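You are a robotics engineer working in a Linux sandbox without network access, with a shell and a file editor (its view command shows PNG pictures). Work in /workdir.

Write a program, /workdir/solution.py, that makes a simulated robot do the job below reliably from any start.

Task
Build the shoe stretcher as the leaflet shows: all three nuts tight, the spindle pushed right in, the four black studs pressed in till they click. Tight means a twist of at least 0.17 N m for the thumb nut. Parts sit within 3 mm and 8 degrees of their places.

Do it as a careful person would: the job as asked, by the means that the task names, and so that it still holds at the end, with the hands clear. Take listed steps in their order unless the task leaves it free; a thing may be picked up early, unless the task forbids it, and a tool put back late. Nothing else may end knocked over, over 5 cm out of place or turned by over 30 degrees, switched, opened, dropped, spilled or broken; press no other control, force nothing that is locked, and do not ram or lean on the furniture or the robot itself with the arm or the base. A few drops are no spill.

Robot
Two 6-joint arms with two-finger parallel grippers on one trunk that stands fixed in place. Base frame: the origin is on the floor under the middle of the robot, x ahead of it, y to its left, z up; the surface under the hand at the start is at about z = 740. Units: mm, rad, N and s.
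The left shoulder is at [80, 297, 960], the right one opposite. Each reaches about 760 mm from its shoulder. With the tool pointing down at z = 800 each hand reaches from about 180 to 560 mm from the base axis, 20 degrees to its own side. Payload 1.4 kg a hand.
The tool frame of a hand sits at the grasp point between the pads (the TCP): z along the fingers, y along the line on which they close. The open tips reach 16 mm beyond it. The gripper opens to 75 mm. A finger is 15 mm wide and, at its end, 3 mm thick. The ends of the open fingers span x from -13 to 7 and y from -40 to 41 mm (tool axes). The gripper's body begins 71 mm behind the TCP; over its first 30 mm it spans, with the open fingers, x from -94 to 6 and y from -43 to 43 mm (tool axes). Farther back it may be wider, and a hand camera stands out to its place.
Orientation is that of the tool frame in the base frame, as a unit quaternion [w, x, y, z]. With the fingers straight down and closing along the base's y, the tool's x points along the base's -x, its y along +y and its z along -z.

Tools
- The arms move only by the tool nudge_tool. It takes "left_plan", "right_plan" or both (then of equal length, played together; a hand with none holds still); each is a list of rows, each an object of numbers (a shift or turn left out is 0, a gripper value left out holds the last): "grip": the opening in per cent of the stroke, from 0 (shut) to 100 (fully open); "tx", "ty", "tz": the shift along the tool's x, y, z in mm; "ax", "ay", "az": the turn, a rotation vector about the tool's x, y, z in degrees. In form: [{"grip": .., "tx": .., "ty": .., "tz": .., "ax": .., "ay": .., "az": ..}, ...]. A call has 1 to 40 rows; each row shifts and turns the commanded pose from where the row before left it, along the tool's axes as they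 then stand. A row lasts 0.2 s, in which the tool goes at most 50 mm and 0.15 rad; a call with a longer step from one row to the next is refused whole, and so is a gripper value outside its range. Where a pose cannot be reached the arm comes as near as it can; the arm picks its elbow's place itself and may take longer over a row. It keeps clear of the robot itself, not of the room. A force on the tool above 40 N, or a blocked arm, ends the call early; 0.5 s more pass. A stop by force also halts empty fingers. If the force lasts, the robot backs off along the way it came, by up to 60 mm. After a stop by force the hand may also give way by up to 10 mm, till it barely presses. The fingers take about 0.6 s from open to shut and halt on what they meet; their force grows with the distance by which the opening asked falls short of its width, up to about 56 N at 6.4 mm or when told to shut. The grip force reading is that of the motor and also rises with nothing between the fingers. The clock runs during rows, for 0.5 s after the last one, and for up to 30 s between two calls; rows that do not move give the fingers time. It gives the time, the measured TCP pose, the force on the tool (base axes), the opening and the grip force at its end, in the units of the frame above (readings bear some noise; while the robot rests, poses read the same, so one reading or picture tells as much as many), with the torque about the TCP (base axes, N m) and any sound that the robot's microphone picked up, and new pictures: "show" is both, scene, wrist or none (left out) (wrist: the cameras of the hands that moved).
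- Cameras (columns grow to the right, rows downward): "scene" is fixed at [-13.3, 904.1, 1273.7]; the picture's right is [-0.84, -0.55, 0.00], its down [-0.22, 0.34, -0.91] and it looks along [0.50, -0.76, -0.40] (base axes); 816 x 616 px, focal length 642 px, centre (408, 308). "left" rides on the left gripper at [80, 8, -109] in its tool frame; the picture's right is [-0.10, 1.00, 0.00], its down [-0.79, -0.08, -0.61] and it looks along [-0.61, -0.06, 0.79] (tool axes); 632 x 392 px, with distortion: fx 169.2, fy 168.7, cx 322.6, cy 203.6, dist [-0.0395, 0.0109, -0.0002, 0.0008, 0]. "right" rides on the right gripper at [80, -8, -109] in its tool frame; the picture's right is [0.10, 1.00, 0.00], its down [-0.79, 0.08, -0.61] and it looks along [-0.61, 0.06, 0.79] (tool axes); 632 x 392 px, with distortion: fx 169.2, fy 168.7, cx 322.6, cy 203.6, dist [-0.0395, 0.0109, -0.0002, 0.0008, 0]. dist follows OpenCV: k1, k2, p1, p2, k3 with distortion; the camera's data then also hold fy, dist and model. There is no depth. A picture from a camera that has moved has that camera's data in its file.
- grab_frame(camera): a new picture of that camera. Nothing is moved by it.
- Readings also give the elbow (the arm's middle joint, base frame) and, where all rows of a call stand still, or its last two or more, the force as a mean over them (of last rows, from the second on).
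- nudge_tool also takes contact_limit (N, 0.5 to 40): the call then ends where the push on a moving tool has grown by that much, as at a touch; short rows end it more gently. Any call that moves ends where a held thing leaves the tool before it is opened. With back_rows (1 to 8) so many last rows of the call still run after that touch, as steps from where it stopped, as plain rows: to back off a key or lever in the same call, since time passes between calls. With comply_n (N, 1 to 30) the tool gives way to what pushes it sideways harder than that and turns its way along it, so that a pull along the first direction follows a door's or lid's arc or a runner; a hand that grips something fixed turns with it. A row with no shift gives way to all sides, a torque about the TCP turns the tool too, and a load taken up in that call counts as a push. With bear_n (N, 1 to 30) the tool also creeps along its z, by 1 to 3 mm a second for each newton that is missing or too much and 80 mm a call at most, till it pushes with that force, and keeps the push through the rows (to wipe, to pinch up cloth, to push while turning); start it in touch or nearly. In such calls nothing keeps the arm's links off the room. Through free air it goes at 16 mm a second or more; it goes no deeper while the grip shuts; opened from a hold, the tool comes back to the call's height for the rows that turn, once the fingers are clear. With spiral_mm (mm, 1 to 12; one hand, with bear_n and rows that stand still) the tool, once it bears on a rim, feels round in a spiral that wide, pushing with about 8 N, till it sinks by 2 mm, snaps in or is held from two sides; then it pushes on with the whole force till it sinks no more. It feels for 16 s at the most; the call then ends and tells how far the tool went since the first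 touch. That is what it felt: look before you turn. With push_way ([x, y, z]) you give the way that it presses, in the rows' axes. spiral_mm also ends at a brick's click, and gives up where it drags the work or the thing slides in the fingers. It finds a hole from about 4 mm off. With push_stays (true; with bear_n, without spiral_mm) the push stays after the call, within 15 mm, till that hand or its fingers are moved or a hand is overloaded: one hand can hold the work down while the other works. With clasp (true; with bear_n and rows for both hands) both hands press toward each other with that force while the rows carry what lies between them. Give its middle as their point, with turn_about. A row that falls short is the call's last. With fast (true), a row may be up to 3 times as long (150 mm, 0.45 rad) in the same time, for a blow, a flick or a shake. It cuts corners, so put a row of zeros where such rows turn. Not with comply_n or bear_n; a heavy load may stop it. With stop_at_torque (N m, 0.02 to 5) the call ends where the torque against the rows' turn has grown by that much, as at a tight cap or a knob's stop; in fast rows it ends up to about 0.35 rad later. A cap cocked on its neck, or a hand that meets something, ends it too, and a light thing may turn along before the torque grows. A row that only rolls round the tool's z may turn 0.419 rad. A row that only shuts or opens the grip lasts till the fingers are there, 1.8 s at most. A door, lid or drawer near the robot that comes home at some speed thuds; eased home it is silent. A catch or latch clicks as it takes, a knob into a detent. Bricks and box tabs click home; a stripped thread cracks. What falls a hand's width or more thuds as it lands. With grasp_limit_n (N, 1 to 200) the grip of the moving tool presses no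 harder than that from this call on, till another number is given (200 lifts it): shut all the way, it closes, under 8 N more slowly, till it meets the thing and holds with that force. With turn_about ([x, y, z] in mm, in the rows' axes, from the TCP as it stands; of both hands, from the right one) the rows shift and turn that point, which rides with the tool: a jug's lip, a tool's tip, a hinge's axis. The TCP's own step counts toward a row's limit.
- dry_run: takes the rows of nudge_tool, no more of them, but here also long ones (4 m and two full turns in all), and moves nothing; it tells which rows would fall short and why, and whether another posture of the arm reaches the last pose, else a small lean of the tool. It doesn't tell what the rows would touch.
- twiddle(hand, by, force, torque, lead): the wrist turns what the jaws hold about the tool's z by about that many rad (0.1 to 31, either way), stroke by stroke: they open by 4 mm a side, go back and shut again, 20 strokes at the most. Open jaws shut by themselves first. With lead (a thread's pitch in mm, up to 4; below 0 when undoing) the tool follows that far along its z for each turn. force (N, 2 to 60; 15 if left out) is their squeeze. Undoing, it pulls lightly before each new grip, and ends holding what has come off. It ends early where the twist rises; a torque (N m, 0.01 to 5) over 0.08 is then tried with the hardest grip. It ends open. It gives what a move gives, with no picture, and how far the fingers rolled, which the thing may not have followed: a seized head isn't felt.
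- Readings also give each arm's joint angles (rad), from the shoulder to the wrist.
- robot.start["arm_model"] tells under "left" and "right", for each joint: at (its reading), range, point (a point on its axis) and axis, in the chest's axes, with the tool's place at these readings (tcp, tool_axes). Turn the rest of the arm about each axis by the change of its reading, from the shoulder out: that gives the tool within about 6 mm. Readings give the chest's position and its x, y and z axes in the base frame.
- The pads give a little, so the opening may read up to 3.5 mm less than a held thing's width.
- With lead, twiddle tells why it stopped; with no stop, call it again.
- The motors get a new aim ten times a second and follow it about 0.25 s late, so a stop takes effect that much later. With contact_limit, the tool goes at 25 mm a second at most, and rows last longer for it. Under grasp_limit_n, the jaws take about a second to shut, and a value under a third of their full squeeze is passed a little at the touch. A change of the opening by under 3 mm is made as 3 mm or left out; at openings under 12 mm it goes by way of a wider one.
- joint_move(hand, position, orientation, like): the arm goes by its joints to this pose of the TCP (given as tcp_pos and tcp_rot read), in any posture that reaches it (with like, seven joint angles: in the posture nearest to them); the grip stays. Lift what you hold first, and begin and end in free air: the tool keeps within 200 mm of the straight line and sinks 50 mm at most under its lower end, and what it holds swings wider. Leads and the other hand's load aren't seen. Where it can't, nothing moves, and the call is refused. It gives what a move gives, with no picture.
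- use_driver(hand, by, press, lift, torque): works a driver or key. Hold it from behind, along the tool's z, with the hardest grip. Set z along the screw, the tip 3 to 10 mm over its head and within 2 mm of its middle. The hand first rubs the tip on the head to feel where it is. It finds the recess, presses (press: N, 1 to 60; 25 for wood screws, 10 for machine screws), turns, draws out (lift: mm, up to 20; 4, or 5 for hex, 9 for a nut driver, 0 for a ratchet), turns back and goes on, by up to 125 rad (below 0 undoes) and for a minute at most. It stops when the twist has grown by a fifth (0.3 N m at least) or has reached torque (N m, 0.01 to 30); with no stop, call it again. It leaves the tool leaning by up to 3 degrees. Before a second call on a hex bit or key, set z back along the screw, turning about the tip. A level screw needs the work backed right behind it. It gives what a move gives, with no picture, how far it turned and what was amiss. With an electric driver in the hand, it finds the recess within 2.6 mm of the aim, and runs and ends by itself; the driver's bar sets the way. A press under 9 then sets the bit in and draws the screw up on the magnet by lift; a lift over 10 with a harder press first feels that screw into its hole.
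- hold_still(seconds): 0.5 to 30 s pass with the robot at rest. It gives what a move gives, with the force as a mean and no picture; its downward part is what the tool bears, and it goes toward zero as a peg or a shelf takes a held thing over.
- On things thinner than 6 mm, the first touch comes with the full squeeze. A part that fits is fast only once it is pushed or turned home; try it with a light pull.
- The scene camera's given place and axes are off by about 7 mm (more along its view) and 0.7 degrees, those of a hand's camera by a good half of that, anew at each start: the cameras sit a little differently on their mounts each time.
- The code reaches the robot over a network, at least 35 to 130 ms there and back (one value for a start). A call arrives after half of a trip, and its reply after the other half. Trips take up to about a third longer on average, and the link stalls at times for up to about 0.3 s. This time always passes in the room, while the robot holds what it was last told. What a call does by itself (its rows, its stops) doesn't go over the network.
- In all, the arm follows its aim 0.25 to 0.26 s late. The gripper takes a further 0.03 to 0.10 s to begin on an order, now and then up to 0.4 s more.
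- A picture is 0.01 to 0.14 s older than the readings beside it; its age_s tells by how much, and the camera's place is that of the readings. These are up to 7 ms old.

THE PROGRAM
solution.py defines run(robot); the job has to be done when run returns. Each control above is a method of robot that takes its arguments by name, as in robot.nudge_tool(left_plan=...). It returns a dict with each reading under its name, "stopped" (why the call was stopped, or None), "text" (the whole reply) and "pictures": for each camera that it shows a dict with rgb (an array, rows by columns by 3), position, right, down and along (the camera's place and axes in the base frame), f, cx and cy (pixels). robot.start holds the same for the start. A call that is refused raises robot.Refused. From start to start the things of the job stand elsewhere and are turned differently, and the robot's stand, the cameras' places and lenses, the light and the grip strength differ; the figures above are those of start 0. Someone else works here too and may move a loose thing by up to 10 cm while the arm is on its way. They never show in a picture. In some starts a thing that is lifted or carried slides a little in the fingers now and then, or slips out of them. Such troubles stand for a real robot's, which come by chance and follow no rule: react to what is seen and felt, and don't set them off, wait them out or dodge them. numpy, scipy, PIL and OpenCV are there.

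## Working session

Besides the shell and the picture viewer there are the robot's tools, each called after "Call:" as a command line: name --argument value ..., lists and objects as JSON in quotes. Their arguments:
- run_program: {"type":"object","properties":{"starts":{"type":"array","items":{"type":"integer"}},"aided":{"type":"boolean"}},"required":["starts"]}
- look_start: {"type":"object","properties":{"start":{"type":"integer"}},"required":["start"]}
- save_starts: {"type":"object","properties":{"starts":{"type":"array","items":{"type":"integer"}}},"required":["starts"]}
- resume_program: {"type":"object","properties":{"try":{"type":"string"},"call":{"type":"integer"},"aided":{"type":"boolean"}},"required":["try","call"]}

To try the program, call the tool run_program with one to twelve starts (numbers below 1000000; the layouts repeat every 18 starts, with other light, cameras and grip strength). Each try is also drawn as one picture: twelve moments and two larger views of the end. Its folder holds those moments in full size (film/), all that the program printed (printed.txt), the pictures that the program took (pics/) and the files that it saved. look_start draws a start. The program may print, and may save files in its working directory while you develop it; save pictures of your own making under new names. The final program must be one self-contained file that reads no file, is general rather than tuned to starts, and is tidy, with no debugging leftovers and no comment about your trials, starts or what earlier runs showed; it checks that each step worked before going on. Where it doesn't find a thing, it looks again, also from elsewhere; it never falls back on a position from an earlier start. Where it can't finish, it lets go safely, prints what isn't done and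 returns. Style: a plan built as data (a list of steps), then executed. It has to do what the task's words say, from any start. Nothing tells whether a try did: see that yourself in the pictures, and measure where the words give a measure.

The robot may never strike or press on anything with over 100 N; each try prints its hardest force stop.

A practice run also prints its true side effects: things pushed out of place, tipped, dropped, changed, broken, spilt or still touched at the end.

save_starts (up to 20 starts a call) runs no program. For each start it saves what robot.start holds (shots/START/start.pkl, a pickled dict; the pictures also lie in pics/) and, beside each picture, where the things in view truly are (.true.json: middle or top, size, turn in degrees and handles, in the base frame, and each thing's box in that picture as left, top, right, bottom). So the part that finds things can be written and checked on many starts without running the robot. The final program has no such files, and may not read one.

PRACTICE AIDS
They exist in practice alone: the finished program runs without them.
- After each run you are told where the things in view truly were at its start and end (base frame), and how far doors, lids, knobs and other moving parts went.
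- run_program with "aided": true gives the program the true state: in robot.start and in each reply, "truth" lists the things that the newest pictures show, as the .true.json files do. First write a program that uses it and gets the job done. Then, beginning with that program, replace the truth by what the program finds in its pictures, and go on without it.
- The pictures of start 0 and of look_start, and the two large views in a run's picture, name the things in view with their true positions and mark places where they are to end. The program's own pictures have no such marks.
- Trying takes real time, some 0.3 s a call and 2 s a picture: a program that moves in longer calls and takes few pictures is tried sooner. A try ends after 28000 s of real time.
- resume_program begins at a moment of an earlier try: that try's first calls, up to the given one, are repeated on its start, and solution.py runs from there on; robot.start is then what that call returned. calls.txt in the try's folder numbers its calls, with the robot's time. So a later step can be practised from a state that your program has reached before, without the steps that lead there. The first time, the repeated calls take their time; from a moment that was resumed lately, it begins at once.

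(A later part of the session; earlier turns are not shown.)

```bash
cd /workdir; cat src/p6_plan.py src/p7_hand.py
```

```text
# ---------------------------------------------------------------- planning

FINGER_EDGES = FINGERS[1].points
FINGER_PROBES = thin(np.vstack([thin(FINGER_EDGES[FINGER_EDGES[:, 2] > -8], 5), thin(FINGER_EDGES, 16),
                                thin(FINGER_EDGES[(FINGER_EDGES[:, 0] < -20) & (FINGER_EDGES[:, 2] > -45)], 7)]), 3)
BODY_PROBES = np.vstack([PALM.vertices, CAMERA.vertices, thin(np.vstack([PALM.points, CAMERA.points]), 36)])
PAD_PROBES = np.array([(x, 0, z) for z in range(-12, 16, 3) for x in np.linspace(7, -6.7 - 0.75 * (14.5 - z), 5)])
JOINT_MARGIN = np.array([0.1, 0.1, 0.08, 0.06, 0.06, 0.1])
HOVER, STOP_COST, FAR_COST = 45, 2.0, 8.0


def finger_probes(opening):
    one = FINGER_PROBES + np.asarray(opening)[..., None, None] * Y / 2
    return np.concatenate([one, one * (1, -1, 1)], axis=-2)


def carry_each(poses, points):
    return points @ poses[..., :3, :3].swapaxes(-1, -2) + poses[..., None, :3, 3]


class Terrain:
    """Height maps of the work area: as it is, and widened by a small and a large margin."""

    def __init__(self, bodies):
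        chart = relief(bodies)
        self.charts = [chart, widen(chart, 2.5), widen(chart, 10)]

    def depth(self, margin, poses, points):
        """How far the points, carried by each of the poses, reach into the terrain."""
        points = carry_each(poses, points)
        return (lookup(self.charts[margin], points) - points[..., 2]).max(-1)

    def cost(self, margin, tools, openings):
        """Infinite where the hand would touch something, and small where it would come close."""
        fingers = finger_probes(openings)
        blocked = (self.depth(margin, tools, fingers) > 0) | (self.depth(2, tools, BODY_PROBES) > -3)
        return np.where(blocked, np.inf, 0.4 * (self.depth(margin + 1, tools, fingers) > 0))


def reach_cost(arm, tools):
    """Infinite where the arm cannot take the tool or meets its own camera, and small where a joint is near its limit."""
    q = arm.joints_for(tools)
    slack = np.minimum(q - JOINT_LOW, JOINT_HIGH - q) - JOINT_MARGIN
    camera = carry_each(tools, CAMERA.balls[0][0][None])[..., 0, :] - arm_base(arm.side)
    upper = np.stack([np.cos(q[..., 0]) * np.sin(q[..., 1]), np.sin(q[..., 0]) * np.sin(q[..., 1]), np.cos(q[..., 1])], -1)
    room = norm(camera - upper * np.clip((camera * upper).sum(-1, keepdims=True), -60, UPPER_ARM))
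    cost = 0.5 * (np.clip(1 - slack / 0.25, 0, 1) ** 2).sum(-1) + 24 * (1 - q[..., 2]).clip(0) ** 3
    return np.where((slack.min(-1) < 0) | (room < 115), np.inf, cost)


def platform_gap(tools):
    """How far the body of the hand stays from the robot's own stand."""
    points = carry_each(tools, BODY_PROBES)
    return np.maximum(points[..., 0] - PLATFORM_EDGE, points[..., 2] - PLATFORM_TOP).min(-1)


@dataclass
class Pinch:
    """Where the fingers can close on a part: the point between them, and the direction in which they close.
    Held so, the part may fit into its seat. Near an end of the part, the fingers have to close squarely."""
    point: tuple
    across: np.ndarray
    width: float
    cost: float = 0.0
    fits: bool = True
    at_end: bool = False


def toe_pinches(side):
    return [Pinch((-53, 1.2 * side, 13), Y, 25.4, at_end=True), Pinch((-60, 0.8 * side, 14), Y, 24.6, 0.5, at_end=True),
            Pinch((-9, 4.3 * side, 25), Y, 27.7, 0.8, False), Pinch((22, -0.5 * side, 17), Y, 40.7, 0.4, False),
            Pinch((-30, -6 * side, 18.3), Z, 36.7, 0.8, False), Pinch((14, -8 * side, 16), Z, 32.3, 0.5, False)]


PINCHES = {
    "frame": [Pinch((27, 0, 40), Y, 53.8), Pinch((-3, 0, 3.3), Y, 17.9), Pinch((-50, 0, 3.3), Y, 17.9, 1.0)]
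    + [Pinch((27, y, 40), spin(Z, yaw)[:3, 0], 5.8, 1.0) for y in (24, -24) for yaw in range(0, 180, 30)],
    "left toe": toe_pinches(1),
    "right toe": toe_pinches(-1),
    "heel": [Pinch((0, 0, 20), X, 35.2), Pinch((6, 0, 20), Y, 49.2, 0.3)],
    "wedge": [Pinch((-5, 0, 34.2), Y, 23.6), Pinch((-5, 0, 24), Y, 23.6, 0, False), Pinch((0, 0, 24), X, 26.5, 0.5, False)],
    "bearing": [Pinch((0, 0, 26.6), Y, 19.6), Pinch((0, 0, 26.6), X, 21.6, 0.3),
                Pinch((0, 0, 15), Y, 19.6, 0, False), Pinch((0, 0, 15), X, 21.6, 0, False)]
    + [Pinch((x, 0, 24), Y, 19.6, 1.2, False) for x in (5, -5)] + [Pinch((0, y, 24), X, 21.6, 1.2, False) for y in (4, -4)],
    "link": [Pinch((0, 0, 3), X, 23.6), Pinch((0, 0, 3), Y, 63.8, 0.8)],
    "nut": [Pinch((0, 0, 10.5), Y, 22.6), Pinch((0, 0, 6.5), Y, 22.6, 0.5, False)],
    "stud": [Pinch((0, 0, 15.3), Y, 15.6), Pinch((0, 0, 10), Y, 15.6, 0.5, False)],
    "spindle": [Pinch((-15, 0, -2), Y, 7.7), Pinch((20, 0, -2), Y, 7.7, 0.5, False),
                Pinch((60, 0, -2), Y, 7.7, 1.5, False)],
}
HANDLES = {"spindle": [Pinch((-104, 0, -5), Y, 24.4)], "frame": PINCHES["frame"][1:3] + [Pinch((-30, 0, 3.3), Y, 17.9)]}
GRIP = [("tool", float, (4, 4)), ("square", float, (4, 4)), ("width", float), ("cost", float), ("fits", bool)]
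SKEWS = list(itertools.product(range(-45, 46, 15), range(-30, 31, 15)))


def combine(*choices):
    """All products of one pose from each list of (pose, cost) choices, with the sums of their costs."""
    poses, costs = np.eye(4)[None], np.zeros(1)
    for options in choices:
        poses = (poses[:, None] @ np.array([T for T, _ in options])).reshape(-1, 4, 4)
        costs = np.add.outer(costs, [cost for _, cost in options]).ravel()
    return poses, costs


def grips_on(kind, pinches, yaw=0, lean=0):
    """Tool poses in a part's axes. A skewed grip is turned and leant off the square one that it closes to."""
    shape, grips = SHAPES[kind], []
    twins = shape.twins()[:12] if shape.axis is Z else shape.twins() if shape.axis is X else [np.eye(4)]
    rest = ([(spin(Z, 0), 0), (spin(Z, 180), 0)], [(shift(z=-10), 0), (shift(z=-13.5), 0.6)])
    tilts = [(spin(Y, tilt), 0) for tilt in range(-180, 180, 10)]
    for pinch in pinches:
        at = [(twin @ pose(pinch.point), pinch.cost) for twin in twins]
        facing = [(pose(turn=Rotation.align_vectors([pinch.across], [Y])[0].as_matrix()) @ DOWN, 0)]
        square, _ = combine(at, facing, tilts, *rest)
        pads = carry_each(square, np.vstack([PAD_PROBES + s * (pinch.width / 2 + 1.5) * Y for s in (1, -1)]))
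        free = ~np.any([(pads @ planes[:, :3].T + planes[:, 3]).max(-1).min(-1) < 0 for planes in shape.planes], axis=0)
        tools, costs = combine(at, [(spin(Z, yaw), (yaw / 25) ** 2)], facing, tilts, [(spin(X, lean), (lean / 15) ** 2)], *rest)
        costs += pinch.at_end * (abs(yaw) + abs(lean))
        grips += [(tools[k], square[k], pinch.width, costs[k], pinch.fits) for k in np.flatnonzero(free)]
    return np.rec.array(grips, dtype=GRIP)


class Routes:
    """The ways to bring a thing to a goal, at once or by way of stops on the table.

    A goal is a list of poses that the thing passes in one grip; without goals, any stop will do that leaves it upright.
    A thing that is to be slid is taken by its handle and goes to its goal at once.
    """

    def __init__(self, job, thing, goals, slid=False):
        self.job, self.thing, self.goals, self.slid = job, thing, goals, slid
        self.terrain = job.terrain(but=thing)
        self.grips = grips_on(thing.kind, (HANDLES if slid else PINCHES)[thing.kind])

    def costs(self, T, grips, terrain, margin, spare, strict=30):
        """For each hand and each grip, the cost of holding the thing at a pose."""
        tools = T @ grips.tool
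        slant = np.arccos(np.clip(-tools[:, 2, 2], -1, 1)) / DEG
        costs = np.full((2, len(tools)), np.inf)
        use = np.flatnonzero(slant < 66)
        for k, hand in enumerate(self.job.hands):
            costs[k, use] = np.maximum(reach_cost(hand, tools[use]), reach_cost(hand, shift(z=30) @ tools[use]))
        use = np.flatnonzero(np.isfinite(costs).any(0))
        costs[:, use] += terrain.cost(margin, tools[use], np.minimum(grips.width[use] + spare, 75))
        return costs + 0.5 * (slant / strict) ** 2

    def to_goals(self, grips):
        """For each goal, hand and grip, the cost of finishing there."""
        if not self.goals:
            return np.full((1, 2, len(grips)), np.inf)
        strict = 30 if self.thing.kind == "frame" else 15
        costs = [np.max([self.costs(T, grips, self.terrain, 0, 7, strict) for T in goal], axis=0) for goal in self.goals]
        return np.where(grips.fits, costs, np.inf)

    def to_stops(self, grips):
        return np.array([self.costs(T, grips, self.terrain, 1, 14) for T in self.stops]) + self.stop_costs[:, None, None]

    @cached_property
    def free_places(self):
        shape, ups, as_is = self.thing.shape, LOOKS[self.thing.kind].rests, self.thing.pose()[2, :3]
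        ups = ups[:1] if as_is @ ups[0] > 0.8 else ups + (as_is,) * int(np.max(np.array(ups) @ as_is) < 0.98)
        room = np.minimum(room_in((self.terrain.charts[0] <= TABLE) & ~self.job.reserved), self.job.table - 15)
        spots, places = np.mgrid[260:540:10, -330:331:10].reshape(2, -1).T, []
        for (k, up), yaw in itertools.product(enumerate(ups), range(0, 360, 30)):
            rest = spin(Z, yaw) @ shape.lying(up)
            clear = lookup(room, spots[:, None] + thin(carry(rest, shape.probes)[:, :2], 8)).min(1)
            for anchor in ((420, 220), (420, -220), (340, 0)):
                best = np.argmax(np.minimum(clear, 40) - 0.15 * norm(spots - anchor) - 99 * (clear < 10))
                cost = max(0, 1 - clear[best] / 35) + (up is as_is) * (20 if self.thing.kind == "stud" else 3)
                if clear[best] >= 10:
                    places.append((shift(*spots[best], TABLE) @ rest, cost, k == 0))
        if not places:
            raise Trouble(f"there is no free place for the {self.thing.kind}")
        return [np.array(column) for column in zip(*places)]

    stops = property(lambda self: self.free_places[0])
    stop_costs = property(lambda self: self.free_places[1])

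    @cached_property
    def onward(self):
        """For each stop, the cost from there on; for each hand and grip, the same while it holds the thing."""
        at_stops, holding = self.to_stops(self.grips), self.to_goals(self.grips).min(0)
        for _ in range(3):
            from_stop = (at_stops + holding + self.grips.cost).min((1, 2)) + STOP_COST
            from_stop[self.free_places[2] & (not self.goals)] = 0
            holding = np.minimum(holding, (at_stops + from_stop[:, None, None]).min(0))
        return from_stop, holding

    def first(self):
        """The hand, the grip and the opening with which to begin."""
        T, terrain = self.thing.pose(), self.job.terrain()

        def best(grips, spares, later):
            costs = np.array([self.costs(T, grips, terrain, 1, spare) + 0.25 * k for k, spare in enumerate(spares)])
            costs += later + grips.cost
            for spare in range(6, max(spares), 10):
                costs[np.array(spares) > spare] += np.where(np.isinf(self.costs(T, grips, self.terrain, 0, spare)), np.inf, 0)
            k, side, index = np.unravel_index(np.argmin(costs + self.job.whim(costs.shape[1:])), costs.shape)
            return costs[k, side, index], self.job.hands[side], grips[index], min(grips.width[index] + spares[k], 75)

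        options = [best(self.grips, (24, 16, 10), self.to_goals(self.grips).min(0))]
        if options[0][0] > STOP_COST and not self.slid:
            options = [best(self.grips, (24, 16, 10), self.onward[1])]
            if options[0][0] > FAR_COST and not self.job.on_frame(self.thing):
                options += [best(grips_on(self.thing.kind, PINCHES[self.thing.kind], *skew), (50, 30), self.onward[1])
                            for skew in SKEWS]
        cost, *choice = min(options, key=lambda option: option[0])
        if np.isinf(cost):
            raise Trouble(f"there is no way to bring the {self.thing.kind}")
        return choice

    def next(self, hand):
        """Where to take the thing, as it now lies in the hand: a goal, or a stop with None for the goal."""
        held = np.rec.array([(inverse(self.thing.local),) * 2 + (hand.opening + 1, 0, hand.fits)], dtype=GRIP)
        side = self.job.hands.index(hand)
        direct = self.to_goals(held)[:, side, 0]
        if direct.min() > STOP_COST:
            by_stop = self.to_stops(held)[:, side, 0] + np.minimum(self.onward[0], 50)
            if by_stop.min() < direct.min():
                return None, self.stops[by_stop.argmin()]
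        if np.isinf(direct.min()):
            return None, self.any_stop(hand)
        return self.goals[direct.argmin()], None

    def any_stop(self, hand):
        """For a thing that is held awkwardly: a free place where it comes as near to the table as the fingers let it."""
        thing, options = self.thing, []
        for stop, yaw, tilt in itertools.product(self.stops[::3], range(0, 360, 30), range(0, 51, 10)):
            tool = tool_pose(stop[:3, 3], yaw, tilt)
            body = carry(tool @ thing.local, thing.shape.vertices)
            lowest = min(body[:, 2].min(), carry(tool, finger_probes(hand.opening + 14))[:, 2].min() + 2)
            tool = shift(*(stop[:2, 3] - body[:, :2].mean(0)), TABLE - lowest) @ tool
            T = tool @ thing.local
            cost = reach_cost(hand, tool) + 0.2 * (body[:, 2].min() - lowest) + 4 * norm(T[2, :3] - self.stops[0][2, :3])
            options.append((cost + self.terrain.cost(0, shift(z=3) @ tool, hand.opening + 14), len(options), T))
        cost, _, T = min(options)
        if np.isinf(cost):
            raise Trouble(f"there is nowhere to take the {thing.kind}")
        return T


# ---------------------------------------------------------------- moving

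ELBOW = 3


class Hand(Arm):
    """Moves one arm. Goals are true poses; the aim is the commanded pose, in the arm's own reckoning."""

    def __init__(self, world, name, robot):
        super().__init__(world, name)
        self.robot, self.load, self.fits, self.parked, self.creep, self.steady = robot, None, False, False, 0, True
        self.take_in(robot.start)
        self.read(robot.start)
        self.aim = self.reading
        self.find_mount(robot.start["pictures"][name])

    def take_in(self, reply):
        self.text, self.stopped = reply.get("text") or "", reply.get("stopped")
        self.joints = reply[f"{self.name}_joint angles"]

    def call(self, control, aim, **options):
        """Uses a control of the robot to get to an aim. False if the move was stopped or fell short."""
        try:
            reply = getattr(self.robot, control)(**options)
        except self.robot.Refused as refusal:
            raise Trouble(f"the robot refused a move: {refusal}") from None
        elbow = self.joints[ELBOW]
        self.take_in(reply)
        for arm in self.world.arms:
            arm.read(reply)
        self.steady = self.joints[ELBOW] > 0.9 or abs(self.joints[ELBOW] - elbow) < 0.1
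        for sound in re.findall(r"\b(snap|click|pop)", "".join(re.findall("heard.*", self.text))):
            self.world.clicked = sound != "pop"
        done = not self.stopped and "out of reach" not in self.text
        self.aim, self.creep = (aim, self.creep + 1) if done else (self.reading, np.inf)
        if self.load and ("left the tool" in self.text or self.opening < 1.5):
            raise Trouble(f"the {self.drop().kind} slipped out")
        if not done and control == "nudge_tool" and not self.stopped:
            self.reset_aim()
        return done

    def drop(self):
        """Notes that the hand no longer has its load."""
        thing, self.load = self.load, None
        self.world.lose(thing)
        return thing

    def reset_aim(self):
        """The command creeps from call to call and is only roughly known after a stop; a joint move sets it anew."""
        if self.creep > 4:
            with contextlib.suppress(Trouble):
                self.call("joint_move", self.aim, hand=self.name, position=self.aim[:3, 3].tolist(), like=list(self.joints),
                          orientation=np.roll(Rotation.from_matrix(self.aim[:3, :3]).as_quat(), 1).tolist())
                self.creep = 0

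    def rows(self, aims, pace, degrees_a_row):
        """Rows that lead through the aims, each with the aim at which it ends. A stretched arm is moved slowly."""
        here = self.aim
        for aim in aims:
            mm, degrees = gap_between(here, aim)
            qa, qb = (arm_joints(self.side, T, 0.2) for T in (here, aim))
            swing = max(np.abs(qb - qa)[:3].max() / (0.02 + pace / 350),
                        abs(np.log((qb[2] - STRAIGHT_ELBOW) / (qa[2] - STRAIGHT_ELBOW))) / 0.13)
            count, start = max(1, int(np.ceil(max(mm / pace, degrees / degrees_a_row, swing) - 1e-6))), here
            for k in range(1, count + 1):
                there = blend(start, aim, k / count)
                move = move_of(inverse(here) @ there) / np.repeat([DEG, 1], 3)
                yield dict(zip(("ax", "ay", "az", "tx", "ty", "tz"), move.round(4).tolist())), there
                here = there

    def drive(self, aims, pace, opening=None, **options):
        """Goes through aims at so many mm a row. False if it was stopped on the way."""
        steps = list(self.rows(aims, pace, 24 if options.get("fast") else min(8.4, pace / 2)))
        if opening is not None:
            steps[0][0]["grip"] = float(np.clip(opening / 0.75, 0, 100))
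        for first in range(0, len(steps), 40):
            part = steps[first:first + 40]
            if not self.call("nudge_tool", part[-1][1], **{f"{self.name}_plan": [row for row, _ in part]}, **options):
                return False
        return True

    def go(self, goals, pace, opening=None, force=(0, 0, 0), **options):
        return self.drive([self.reading_for(T, force) for T in goals], pace, opening, **options)

    def ease(self, goal, pace):
        """Goes on down to a goal, allowing for how far the tool now trails its command sideways."""
        lag = np.clip(self.aim[:3, 3] - self.reading[:3, 3], -2, 2) * (0.8, 0.8, 0)
        return self.drive([shift(*lag) @ self.reading_for(goal)], pace)

    def rise(self, mm, pace=14):
        self.drive([shift(z=mm) @ self.aim], pace)

    def grip(self, opening, **options):
        self.drive([self.aim], 1, opening, **options)

    def sweep(self, A, B):
        """Poses from A to B along which the joints turn evenly and the height changes evenly."""
        qa, qb = arm_joints(self.side, A), arm_joints(self.side, B)
        count = int(max(np.abs(qb - qa).max() / 0.068, gap_between(A, B)[0] / 18)) + 1
        path = np.array([arm_chain(self.side, q)[6] for q in np.linspace(qa, qb, count + 1)])
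        path[:, 2, 3] = np.linspace(A[2, 3], B[2, 3], count + 1)
        path[0], path[-1] = A, B
        return path

    def drawn_in(self, T):
        """The tool upright and near the shoulder, on the same bearing and with the same roll."""
        q = arm_joints(self.side, T)
        place = arm_base(self.side) + (360 * np.cos(q[0]), 360 * np.sin(q[0]), -110)
        return tool_pose(place, (q[0] + np.clip(q[5], -1.6, 1.6)) / DEG)

    def path_to(self, goal, terrain, opening, roundabout):
        """A path that keeps the hand and its load above the terrain, and above low things that it does not show."""
        here, paths = self.pose(), []
        margin, floor = (13, 32) if self.load else (24, 48)
        points = [finger_probes(opening), finger_probes(self.opening), BODY_PROBES]
        points += [carry(self.load.local, self.load.shape.laden(self.load.load()).probes)] if self.load else []
        points = np.vstack(points)
        for stations in ([here, self.drawn_in(here), self.drawn_in(goal), goal], [here, goal])[:2 - roundabout]:
            path = np.vstack([self.sweep(A, B) for A, B in zip(stations, stations[1:])])
            needed = np.maximum(terrain.depth(2, path, points) + margin + 30 * bool(self.world.lost), 0)
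            apart = np.abs(np.arange(len(path))[:, None] - np.arange(len(path)))
            low = TABLE + floor - carry_each(path, points)[..., 2].min(1)
            needed = np.maximum(needed, low * (np.minimum(apart[0], apart[-1]) > 2))
            lifts = (needed - 8 * np.maximum(apart - 2, 0)).max(1).clip(0)
            path[:, 2, 3] += lifts
            q = arm_joints(self.side, path)
            beyond = np.maximum(JOINT_LOW - q, q - JOINT_HIGH).clip(0).max()
            path = [path[0]] * (1 + (lifts[0] > 8)) + [*path[2:-1:2]] + [path[-1]] * (1 + (lifts[-1] > 8)) + [goal]
            paths.append((len(path) + lifts.max() / 5 + 500 * beyond, path))
        return min(paths, key=lambda entry: entry[0])[1]

    def travel(self, goal, terrain, opening=None):
        self.parked = False
        for attempt in range(3):
            self.reset_aim()
            path = self.path_to(goal, terrain, self.opening if opening is None else opening, attempt > 0)
            if self.go(path, 45, opening) or gap_between(self.pose(), goal)[0] < 12:
                return
        raise Trouble(f"the {self.name} hand did not get to its goal")

    def snapshot(self):
        """A picture from the hand's camera. A stretched arm is first given time to come to rest."""
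        if not self.steady:
            self.call("hold_still", self.aim, seconds=float(np.clip(5 * (1 - self.joints[ELBOW]), 0.5, 2.5)))
        return self.world.view(self, self.robot.grab_frame(camera=self.name)["pictures"][self.name])

    def look(self, *wanted):
        """Updates the things near the camera; tells for each wanted one whether it is about where it should be."""
        world, view = self.world, self.snapshot()
        near = [(norm(t.middle() - view.pose[:3, 3]), t) for t in world.things
                if t.kind in LOOKS and not t.holder and t not in wanted and view.inside(view.project(t.middle()))]
        for distance, thing in sorted(near, key=lambda entry: entry[0] / np.sqrt(entry[1].shape.radius))[:4]:
            if distance < 400:
                world.track(self, view, thing, ())
        for thing in wanted:
            thing.unsettle(thing.play(0.3, 0.5))
        self.view = view
        return [world.track(self, view, thing) for thing in wanted]
```

```bash
cd /workdir; cat src/p8_job.py
```

```text
# ---------------------------------------------------------------- the bench

SURVEY = (((400, 120, 920), -15, 20), ((450, 380, 920), 10, 28), ((330, 300, 900), 0, 8))
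FIXTURES, PARTS = ("leaflet", "board", "rack"), [kind for kind in LOOKS if kind not in ("board", "rack")]
GENTLE_GRIP, FULL_GRIP = 25, 200
WORK_ZONE, SPINDLE_LANE = np.array([(-118, -50), (152, 50)]), np.array([(-372, -24), (-110, 24)])


def outside(box_corners, points):
    """How far points lie outside a rectangle."""
    return np.maximum(box_corners[0] - points[..., :2], points[..., :2] - box_corners[1]).max(-1)


class Bench:
    """Finds the things on the table, takes them and puts them down."""

    def __init__(self, robot):
        self.world = World()
        self.hands = self.world.arms = [Hand(self.world, name, robot) for name in SIDES]
        self.table, self.site, self.seat, self.reserved = None, None, None, np.zeros(MAP_SIZE, bool)
        self.setbacks, self.dice = 0, np.random.default_rng(0)

    def whim(self, size):
        """After a setback, a random addition to the costs makes the next attempt a different one."""
        return self.dice.random(size) * 0.6 * self.setbacks

    def terrain(self, but=None):
        return Terrain(self.world.bodies(but))

    def park(self, hand):
        if not hand.parked:
            hand.travel(tool_pose((230, 500 * hand.side, 950), 40 * hand.side), self.terrain(hand.load))
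            hand.parked = True

    def move(self, hand, goal, opening=None):
        for other in self.hands:
            if other is not hand:
                self.park(other)
        hand.travel(goal, self.terrain(hand.load), opening)

    def survey_poses(self):
        return [(hand, tool_pose((x, y * hand.side, z), yaw * hand.side, tilt))
                for hand in self.hands for (x, y, z), yaw, tilt in SURVEY]

    def survey(self):
        """Looks over the table from both sides, and charts its edges and the leaflet."""
        shots = []
        for hand, T in self.survey_poses():
            self.move(hand, T, 75)
            shots.append((hand, hand.reading, hand.snapshot()))
            self.world.observe(hand, shots[-1][2], [kind for kind in LOOKS if kind not in ("link", "spindle", "stud")])
            shots[-1][2].blurred.clear()
        for hand, reading, view in shots:
            view.pose = hand.pose_for(reading) @ hand.mount
        bare, white = (chart_colour([view for _, _, view in shots], colour) for colour in (BARE, WHITE))
        self.table, leaflet = table_room(bare), leaflet_pose(bare, white)
        if leaflet is not None and not self.world.named("leaflet"):
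            Thing(self.world, "leaflet", leaflet @ shift(y=-8), scatter(0, 0))
        self.complete()

    def viewpoints(self, spot, count):
        """Hands and tool poses from which a spot is seen well, from different sides."""
        terrain, options, chosen = self.terrain(), [], []
        for hand, turn, tilt, far in itertools.product(self.hands, range(-90, 91, 30), (0, 15, 30, 45), (115, 170)):
            bearing = np.arctan2(*(spot - arm_base(hand.side))[1::-1]) / DEG
            T = tool_pose((*spot[:2], TABLE + 15), bearing + turn, tilt) @ shift(-30, 0, -far)
            if terrain.depth(2, T, np.vstack([finger_probes(75), BODY_PROBES])) < -20 and not hand.load:
                options.append((reach_cost(hand, T) + abs(turn) / 90 + abs(tilt - 15) / 40 + far / 200, hand, T))
        for cost, hand, T in sorted(options, key=lambda option: option[0]):
            if np.isfinite(cost) and len(chosen) < count and all(gap_between(T, S)[1] > 50 for _, S in chosen):
                chosen.append((hand, T))
        return chosen

    def missing(self):
        """The kinds to look for: parts that are unaccounted for, or what they lie on."""
        world = self.world
        holders = [kind for kind in HOLDERS if not world.named(kind) and (world.loads[kind] or kind == "frame")]
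        riding = [kind for holder in holders for kind, _ in world.loads[holder]]
        return holders + [kind for kind in PARTS[1:] if len(world.named(kind)) + riding.count(kind) < COUNTS[kind]]

    def lookouts(self):
        """Where to look from: around the places where things were lost, then all over the table."""
        for spot in self.world.lost:
            yield from ((*viewpoint, (spot, 220)) for viewpoint in self.viewpoints(spot, 3))
        for x, y in ((380, 0), (380, -260), (380, 260), (620, -250), (620, 0), (620, 250), (620, 470), (240, 130),
                     (240, -130), (350, 470), (400, -470)):
            yield from ((*viewpoint, None) for viewpoint in self.viewpoints(np.array([x, y, TABLE]), 1))
        yield from ((hand, T, None) for hand, T in self.survey_poses() if not hand.load)

    def homes(self):
        """The places made for parts, each as the kind, the holder and the poses that the part may have there."""
        for holder in self.world.things:
            for kind, place in HOLDERS.get(holder.kind, ()):
                yield kind, holder, [holder.pose() @ place]

    def search_homes(self, hand, view):
        for kind, holder, poses in list(self.homes()):
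            taken = any(t.kind == kind and norm(t.pose()[:3, 3] - poses[0][:3, 3]) < 10 for t in holder.riders())
            if kind in self.missing() and not taken and norm(poses[0][:3, 3] - view.pose[:3, 3]) < 330:
                thing = Thing(self.world, kind, poses[0], scatter(1, 1), holder)
                if not self.world.choose(hand, view, thing, poses, scatter(3, 1.5), World.FIND):
                    self.world.forget(thing)

    def search_from(self, hand, T, area):
        """Looks for what is missing: standing on the table, in a place made for it, or fallen."""
        self.move(hand, T, 75)
        world, view = self.world, hand.snapshot()
        world.observe(hand, view, self.look_alikes(*self.missing()), area=area)
        if world.lost:
            self.search_homes(hand, view)
        if world.lost and self.missing():
            known = list(world.things)
            world.observe(hand, view, self.missing(), True, area)
            for thing in [t for t in world.things if t not in known and not t.holder and t.nearest > 260]:
                for hand, T in self.viewpoints(thing.middle(), 1):
                    self.move(hand, T, 75)
                    world.observe(hand, hand.snapshot(), [thing.kind], True, (thing.middle(), 60))
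                if thing in world.things and thing.nearest > 260:
                    world.forget(thing)

    def complete(self):
        """Looks around until every part is accounted for."""
        lookouts = self.lookouts()
        while self.missing():
            hand, T, area = next(lookouts, (None, None, None))
            if not hand:
                raise Trouble(f"not found: {', '.join(self.missing())}")
            with contextlib.suppress(Trouble):
                self.search_from(hand, T, area)
        self.world.lost.clear()

    def look_alikes(self, *kinds):
        """These kinds, and the loose parts that may have been taken for them."""
        colours = {LOOKS[kind].colour for kind in kinds}
        return sorted({*kinds, *(t.kind for t in self.world.things
                                 if t.kind in PARTS and not t.holder and LOOKS[t.kind].colour in colours)})

    def confirm(self, hand, thing):
        """Looks at a thing that is about to be taken; True if it is what and where it was thought to be."""
        world, before = self.world, thing.pose()
        seen = hand.look(*filter(None, [thing.holder]), thing)
        seen[-1] = seen[-1] or (thing.score > 0.35 and self.world.named("frame") and self.on_frame(thing))
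        if thing.holder and seen[0] is False and not seen[-1]:
            world.lose(thing.holder)
        elif not thing.holder and thing.kind != "frame" and (not seen[-1] or thing.nearest > 240):
            world.observe(hand, hand.view, self.look_alikes(thing.kind), before[2, 2] < 0.9, (thing.middle(), 140))
        if thing in world.things and not seen[-1]:
            world.lose(thing)
        return thing in world.things and np.all(np.array(gap_between(before, thing.pose())) < (14, 8))

    def grasp(self, hand, thing, grip):
        """From above the grip, goes down and closes."""
        hand.go([shift(z=9) @ thing.pose() @ grip.tool], 14)
        before, gone = thing.middle(), hand.look(thing) == [False] and thing.score < 0.3
        if gone:
            self.world.lose(thing)
        if gone or norm(thing.middle() - before) > 6:
            raise Trouble(f"the {thing.kind} has been moved")
        tool = thing.pose() @ grip.tool
        hand.ease(shift(z=-1.5) @ tool, 4)
        if hand.pose()[2, 3] > tool[2, 3] + 4:
            raise Trouble(f"the fingers did not get down beside the {thing.kind}")
        skewed = not np.allclose(grip.tool, grip.square)
        hand.grip(0, **{"grasp_limit_n": GENTLE_GRIP} if skewed else {})
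        least, most = (-16, 20) if skewed else (-4, 1.6 if thing.kind == "link" else 4)
        if not least < hand.opening + 1 - grip.width < most or hand.opening < 3:
            raise Trouble(f"the fingers did not close properly on the {thing.kind}")
        thing.place(thing.pose(), scatter(2, 1.5), hand)
        hand.load, hand.fits = thing, grip.fits

    def lift(self, hand, grip):
        """Lifts what was grasped and sees how it lies in the fingers, which square and centre it between them."""
        thing, square = hand.load, inverse(grip.square)
        if thing.kind == "bearing" and (hand.opening > 20.4) != (grip.width > 20.4):
            square, thing.local = square @ spin(Z, 90), thing.local @ spin(Z, 90)
        hand.rise(22, 8)
        if np.allclose(grip.tool, grip.square):
            local = nudge(move_of(thing.local @ inverse(square)) * (0, 1, 0, 1, 0, 1)) @ square
            lever = twist_map(inverse(local))
            thing.place(hand.pose() @ local, lever @ scatter((1.5, 0.7, 2), 0.7) @ lever.T, hand)
            hand.look(thing)
        else:
            hand.look()
            poses = [blend(hand.pose() @ square, thing.pose(), share) for share in (0, 0.3, 0.6, 1)]
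            if not self.world.choose(hand, hand.view, thing, poses, scatter(3, 2)):
                self.world.track(hand, hand.view, thing, (10, 20))

    def take(self, find, goals):
        """Picks up the thing that find names, in a grip that leads on to one of the goals. Gives the hand."""
        for _ in range(5):
            self.complete()
            thing = find()
            hand, grip, opening = Routes(self, thing, goals()).first()
            self.move(hand, self.above(hand, thing.pose() @ grip.tool), opening)
            if self.confirm(hand, thing) and np.isfinite(reach_cost(hand, thing.pose() @ grip.tool)):
                self.grasp(hand, thing, grip)
                self.lift(hand, grip)
                return hand
        raise Trouble("a part was not where it had been seen")

    def seize(self, thing, goal):
        """Takes hold of a thing that is to be slid to a goal. Gives the hand."""
        hand, grip, opening = Routes(self, thing, [[thing.pose(), goal]], slid=True).first()
        self.move(hand, self.above(hand, thing.pose() @ grip.tool), opening)
        hand.look(*filter(None, [thing.holder]), thing)
        self.grasp(hand, thing, grip)
        return hand

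    @staticmethod
    def above(hand, tool):
        """The pose from which to look at a grip."""
        return shift(z=HOVER if np.isfinite(reach_cost(hand, shift(z=HOVER) @ tool)) else 30) @ tool

    def bring(self, find, goals):
        """Takes a thing, by way of stops if need be, until a hand holds it so that it can go to one of the goals."""
        for _ in range(7):
            hand = next((hand for hand in self.hands if hand.load), None) or self.take(find, goals)
            goal, stop = Routes(self, hand.load, goals()).next(hand)
            if goal:
                return hand, goal
            self.set_down(hand, stop)
            if not goals():
                return None, None
        raise Trouble("a part could not be brought round")

    def put_away(self):
        """Sets down whatever is held."""
        if any(hand.load for hand in self.hands):
            self.bring(None, list)

    def set_down(self, hand, T):
        thing = hand.load
        self.move(hand, shift(z=15) @ T @ inverse(thing.local))
        hand.look(thing)
        hand.go([shift(z=-3.5) @ T @ inverse(thing.local)], 4)
        T = shift(*(thing.middle() - carry(T, thing.shape.middle))[:2]) @ T
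        self.let_go(hand, 14)
        thing.place(T, on_table(T, 2, 1.5) + scatter(3, 0.3) * (T[2, 2] < 0.99))
        if hand.look(thing) == [False]:
            self.world.lose(thing)

    def let_go(self, hand, spare):
        """Opens the fingers by so much and rises clear; the load stays where it is."""
        thing, hand.load = hand.load, None
        if thing:
            thing.place(thing.pose(), scatter(1, 1))
        hand.grip(hand.opening + spare, grasp_limit_n=FULL_GRIP)
        hand.rise(max(mm for mm in (20, 35, 50) if mm == 20 or np.isfinite(reach_cost(hand, shift(z=mm) @ hand.pose()))))

    def recover(self):
        """After a setback, raises the hands. After every second one, a load is set down to be taken afresh."""
        for hand in self.hands:
            if hand.load:
                hand.rise(35, 5)
            elif not hand.parked:
                self.let_go(hand, 12)
        if self.setbacks % 2 == 0 and not any(hand.load and hand.load.kind == "stud" for hand in self.hands):
            self.put_away()

    def withdraw(self):
        """Lets go of everything and takes the hands clear."""
        for action in (self.recover, self.put_away, *(lambda hand=hand: self.park(hand) for hand in self.hands)):
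            try:
                action()
            except Trouble as trouble:
                print(f"While withdrawing: {trouble}.")

    def choose_site(self):
        """Where the frame is to lie: in easy reach, with a free lane for the spindle and few parts in the way."""
        frame = self.world.named("frame")[0]
        sites = np.array([frame.pose()] + [flat(x, y, yaw) for x in range(280, 461, 10) for y in range(-130, 131, 10)
                                           for yaw in range(-122, -57, 8)])
        yaws = np.arctan2(sites[:, 1, 0], sites[:, 0, 0]) / DEG
        cost = (norm(sites[:, :2, 3] - (350, 0)) / 90) ** 2 + ((yaws + 90) / 30) ** 2 + self.whim(len(sites))
        cost[0] -= 1.5
        spots = carry_each(sites, np.array([(-90, 13, 0), (27, 24, 0), (27, -24, 0), (112, 16, 0), (112, -16, 0),
                                            (-260, 0, 0), (-150, 0, 0)]))
        reach = np.array([norm((spots - arm_base(side))[..., :2]) for side in SIDES.values()])
        cost += 0.1 * np.maximum(reach - 465, 240 - reach).min(0).clip(0).sum(1) + 0.1 * (285 - spots[..., 0].min(1)).clip(0)
        corners = carry_each(sites, np.array(box(*WORK_ZONE.T.ravel(), 0, 0)))
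        cost += 0.3 * (25 - lookup(self.table, corners).min(1)).clip(0)
        back, gaps = np.linalg.inv(sites), {}
        for thing in self.world.things:
            if thing is not frame and not thing.holder:
                points = carry(thing.pose(), thing.shape.laden(thing.load()).probes)
                points = carry_each(back, thin(points[points[:, 2] < TABLE + 60] * (1, 1, 0), 8))
                gap = gaps[thing] = outside(WORK_ZONE, points).min(1)
                if thing.kind in FIXTURES:
                    gap = np.minimum(gap, outside(SPINDLE_LANE, points).min(1))
                    cost += 0.03 * (35 - gap).clip(0) + 2 * (8 - gap).clip(0)
                else:
                    cost += np.where(gap < 14, 2.5, 0.04 * (40 - gap).clip(0))
        return sites[cost.argmin()]

    def lay_frame(self):
        """Clears a site and lays the frame there."""
        self.put_away()
        self.complete()
        site = self.site = self.choose_site()
        self.reserved = outside(WORK_ZONE, carry(inverse(site), np.dstack([MAP_POINTS, np.zeros(MAP_SIZE)]))) < 10

        def in_the_way():
            return next((t for t in self.world.things if t.kind in PARTS[1:] and not t.holder and outside(
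                WORK_ZONE, carry(inverse(site) @ t.pose(), t.shape.probes)).min() < 12), None)

        while in_the_way():
            thing = in_the_way()
            self.bring(lambda: self.nearest(thing.kind, thing.middle()), list)
        if not self.at_site((8, 6)):
            reserved, self.reserved = self.reserved, np.zeros(MAP_SIZE, bool)
            hand, _ = self.bring(self.frame, lambda: [[site]])
            self.set_down(hand, site)
            self.reserved = reserved
            self.complete()
        if not self.at_site():
            raise Trouble("the frame is not at its site")

    def straighten(self, leeway=(25, 15)):
        """Slides the frame, with what it carries, back to its site if it has got too far from it."""
        if self.at_site(leeway):
            return
        self.put_away()
        frame = self.frame()
        hand = self.seize(frame, self.site)
        held, hand.load = frame.local, None
        frame.place(frame.pose(), on_table(frame.pose(), 3, 3))
        hand.go([shift(z=1) @ self.site @ inverse(held)], 6)
        T = hand.pose() @ held
        frame.place(flat(*T[:2, 3], yaw_of(T)), on_table(self.site, 3, 3))
        self.let_go(hand, 14)
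        if hand.look(frame) == [False]:
            self.world.lose(frame)
            raise Trouble("the frame did not slide along with the hand")

    def at_site(self, leeway=(25, 15)):
        return np.all(np.array(gap_between(self.frame().pose(), self.site)) <= leeway)

    def overhangs(self):
        return not self.at_site() and not lookup(self.table, carry(self.frame().pose(), SHAPES["frame"].vertices)).all()

    def frame(self):
        return self.world.named("frame")[0]

    def on_frame(self, thing):
        return thing.kind != "frame" and outside(WORK_ZONE, carry(inverse(self.frame().pose()), thing.middle())) < -15

    def nearest(self, kind, spot):
        """Of the parts of a kind that are not yet built in, the nearest to a spot."""
        loose = [t for t in self.world.named(kind) if t.holder not in self.world.named("frame")]
        return min(loose, key=lambda t: norm(t.middle() - spot))
```

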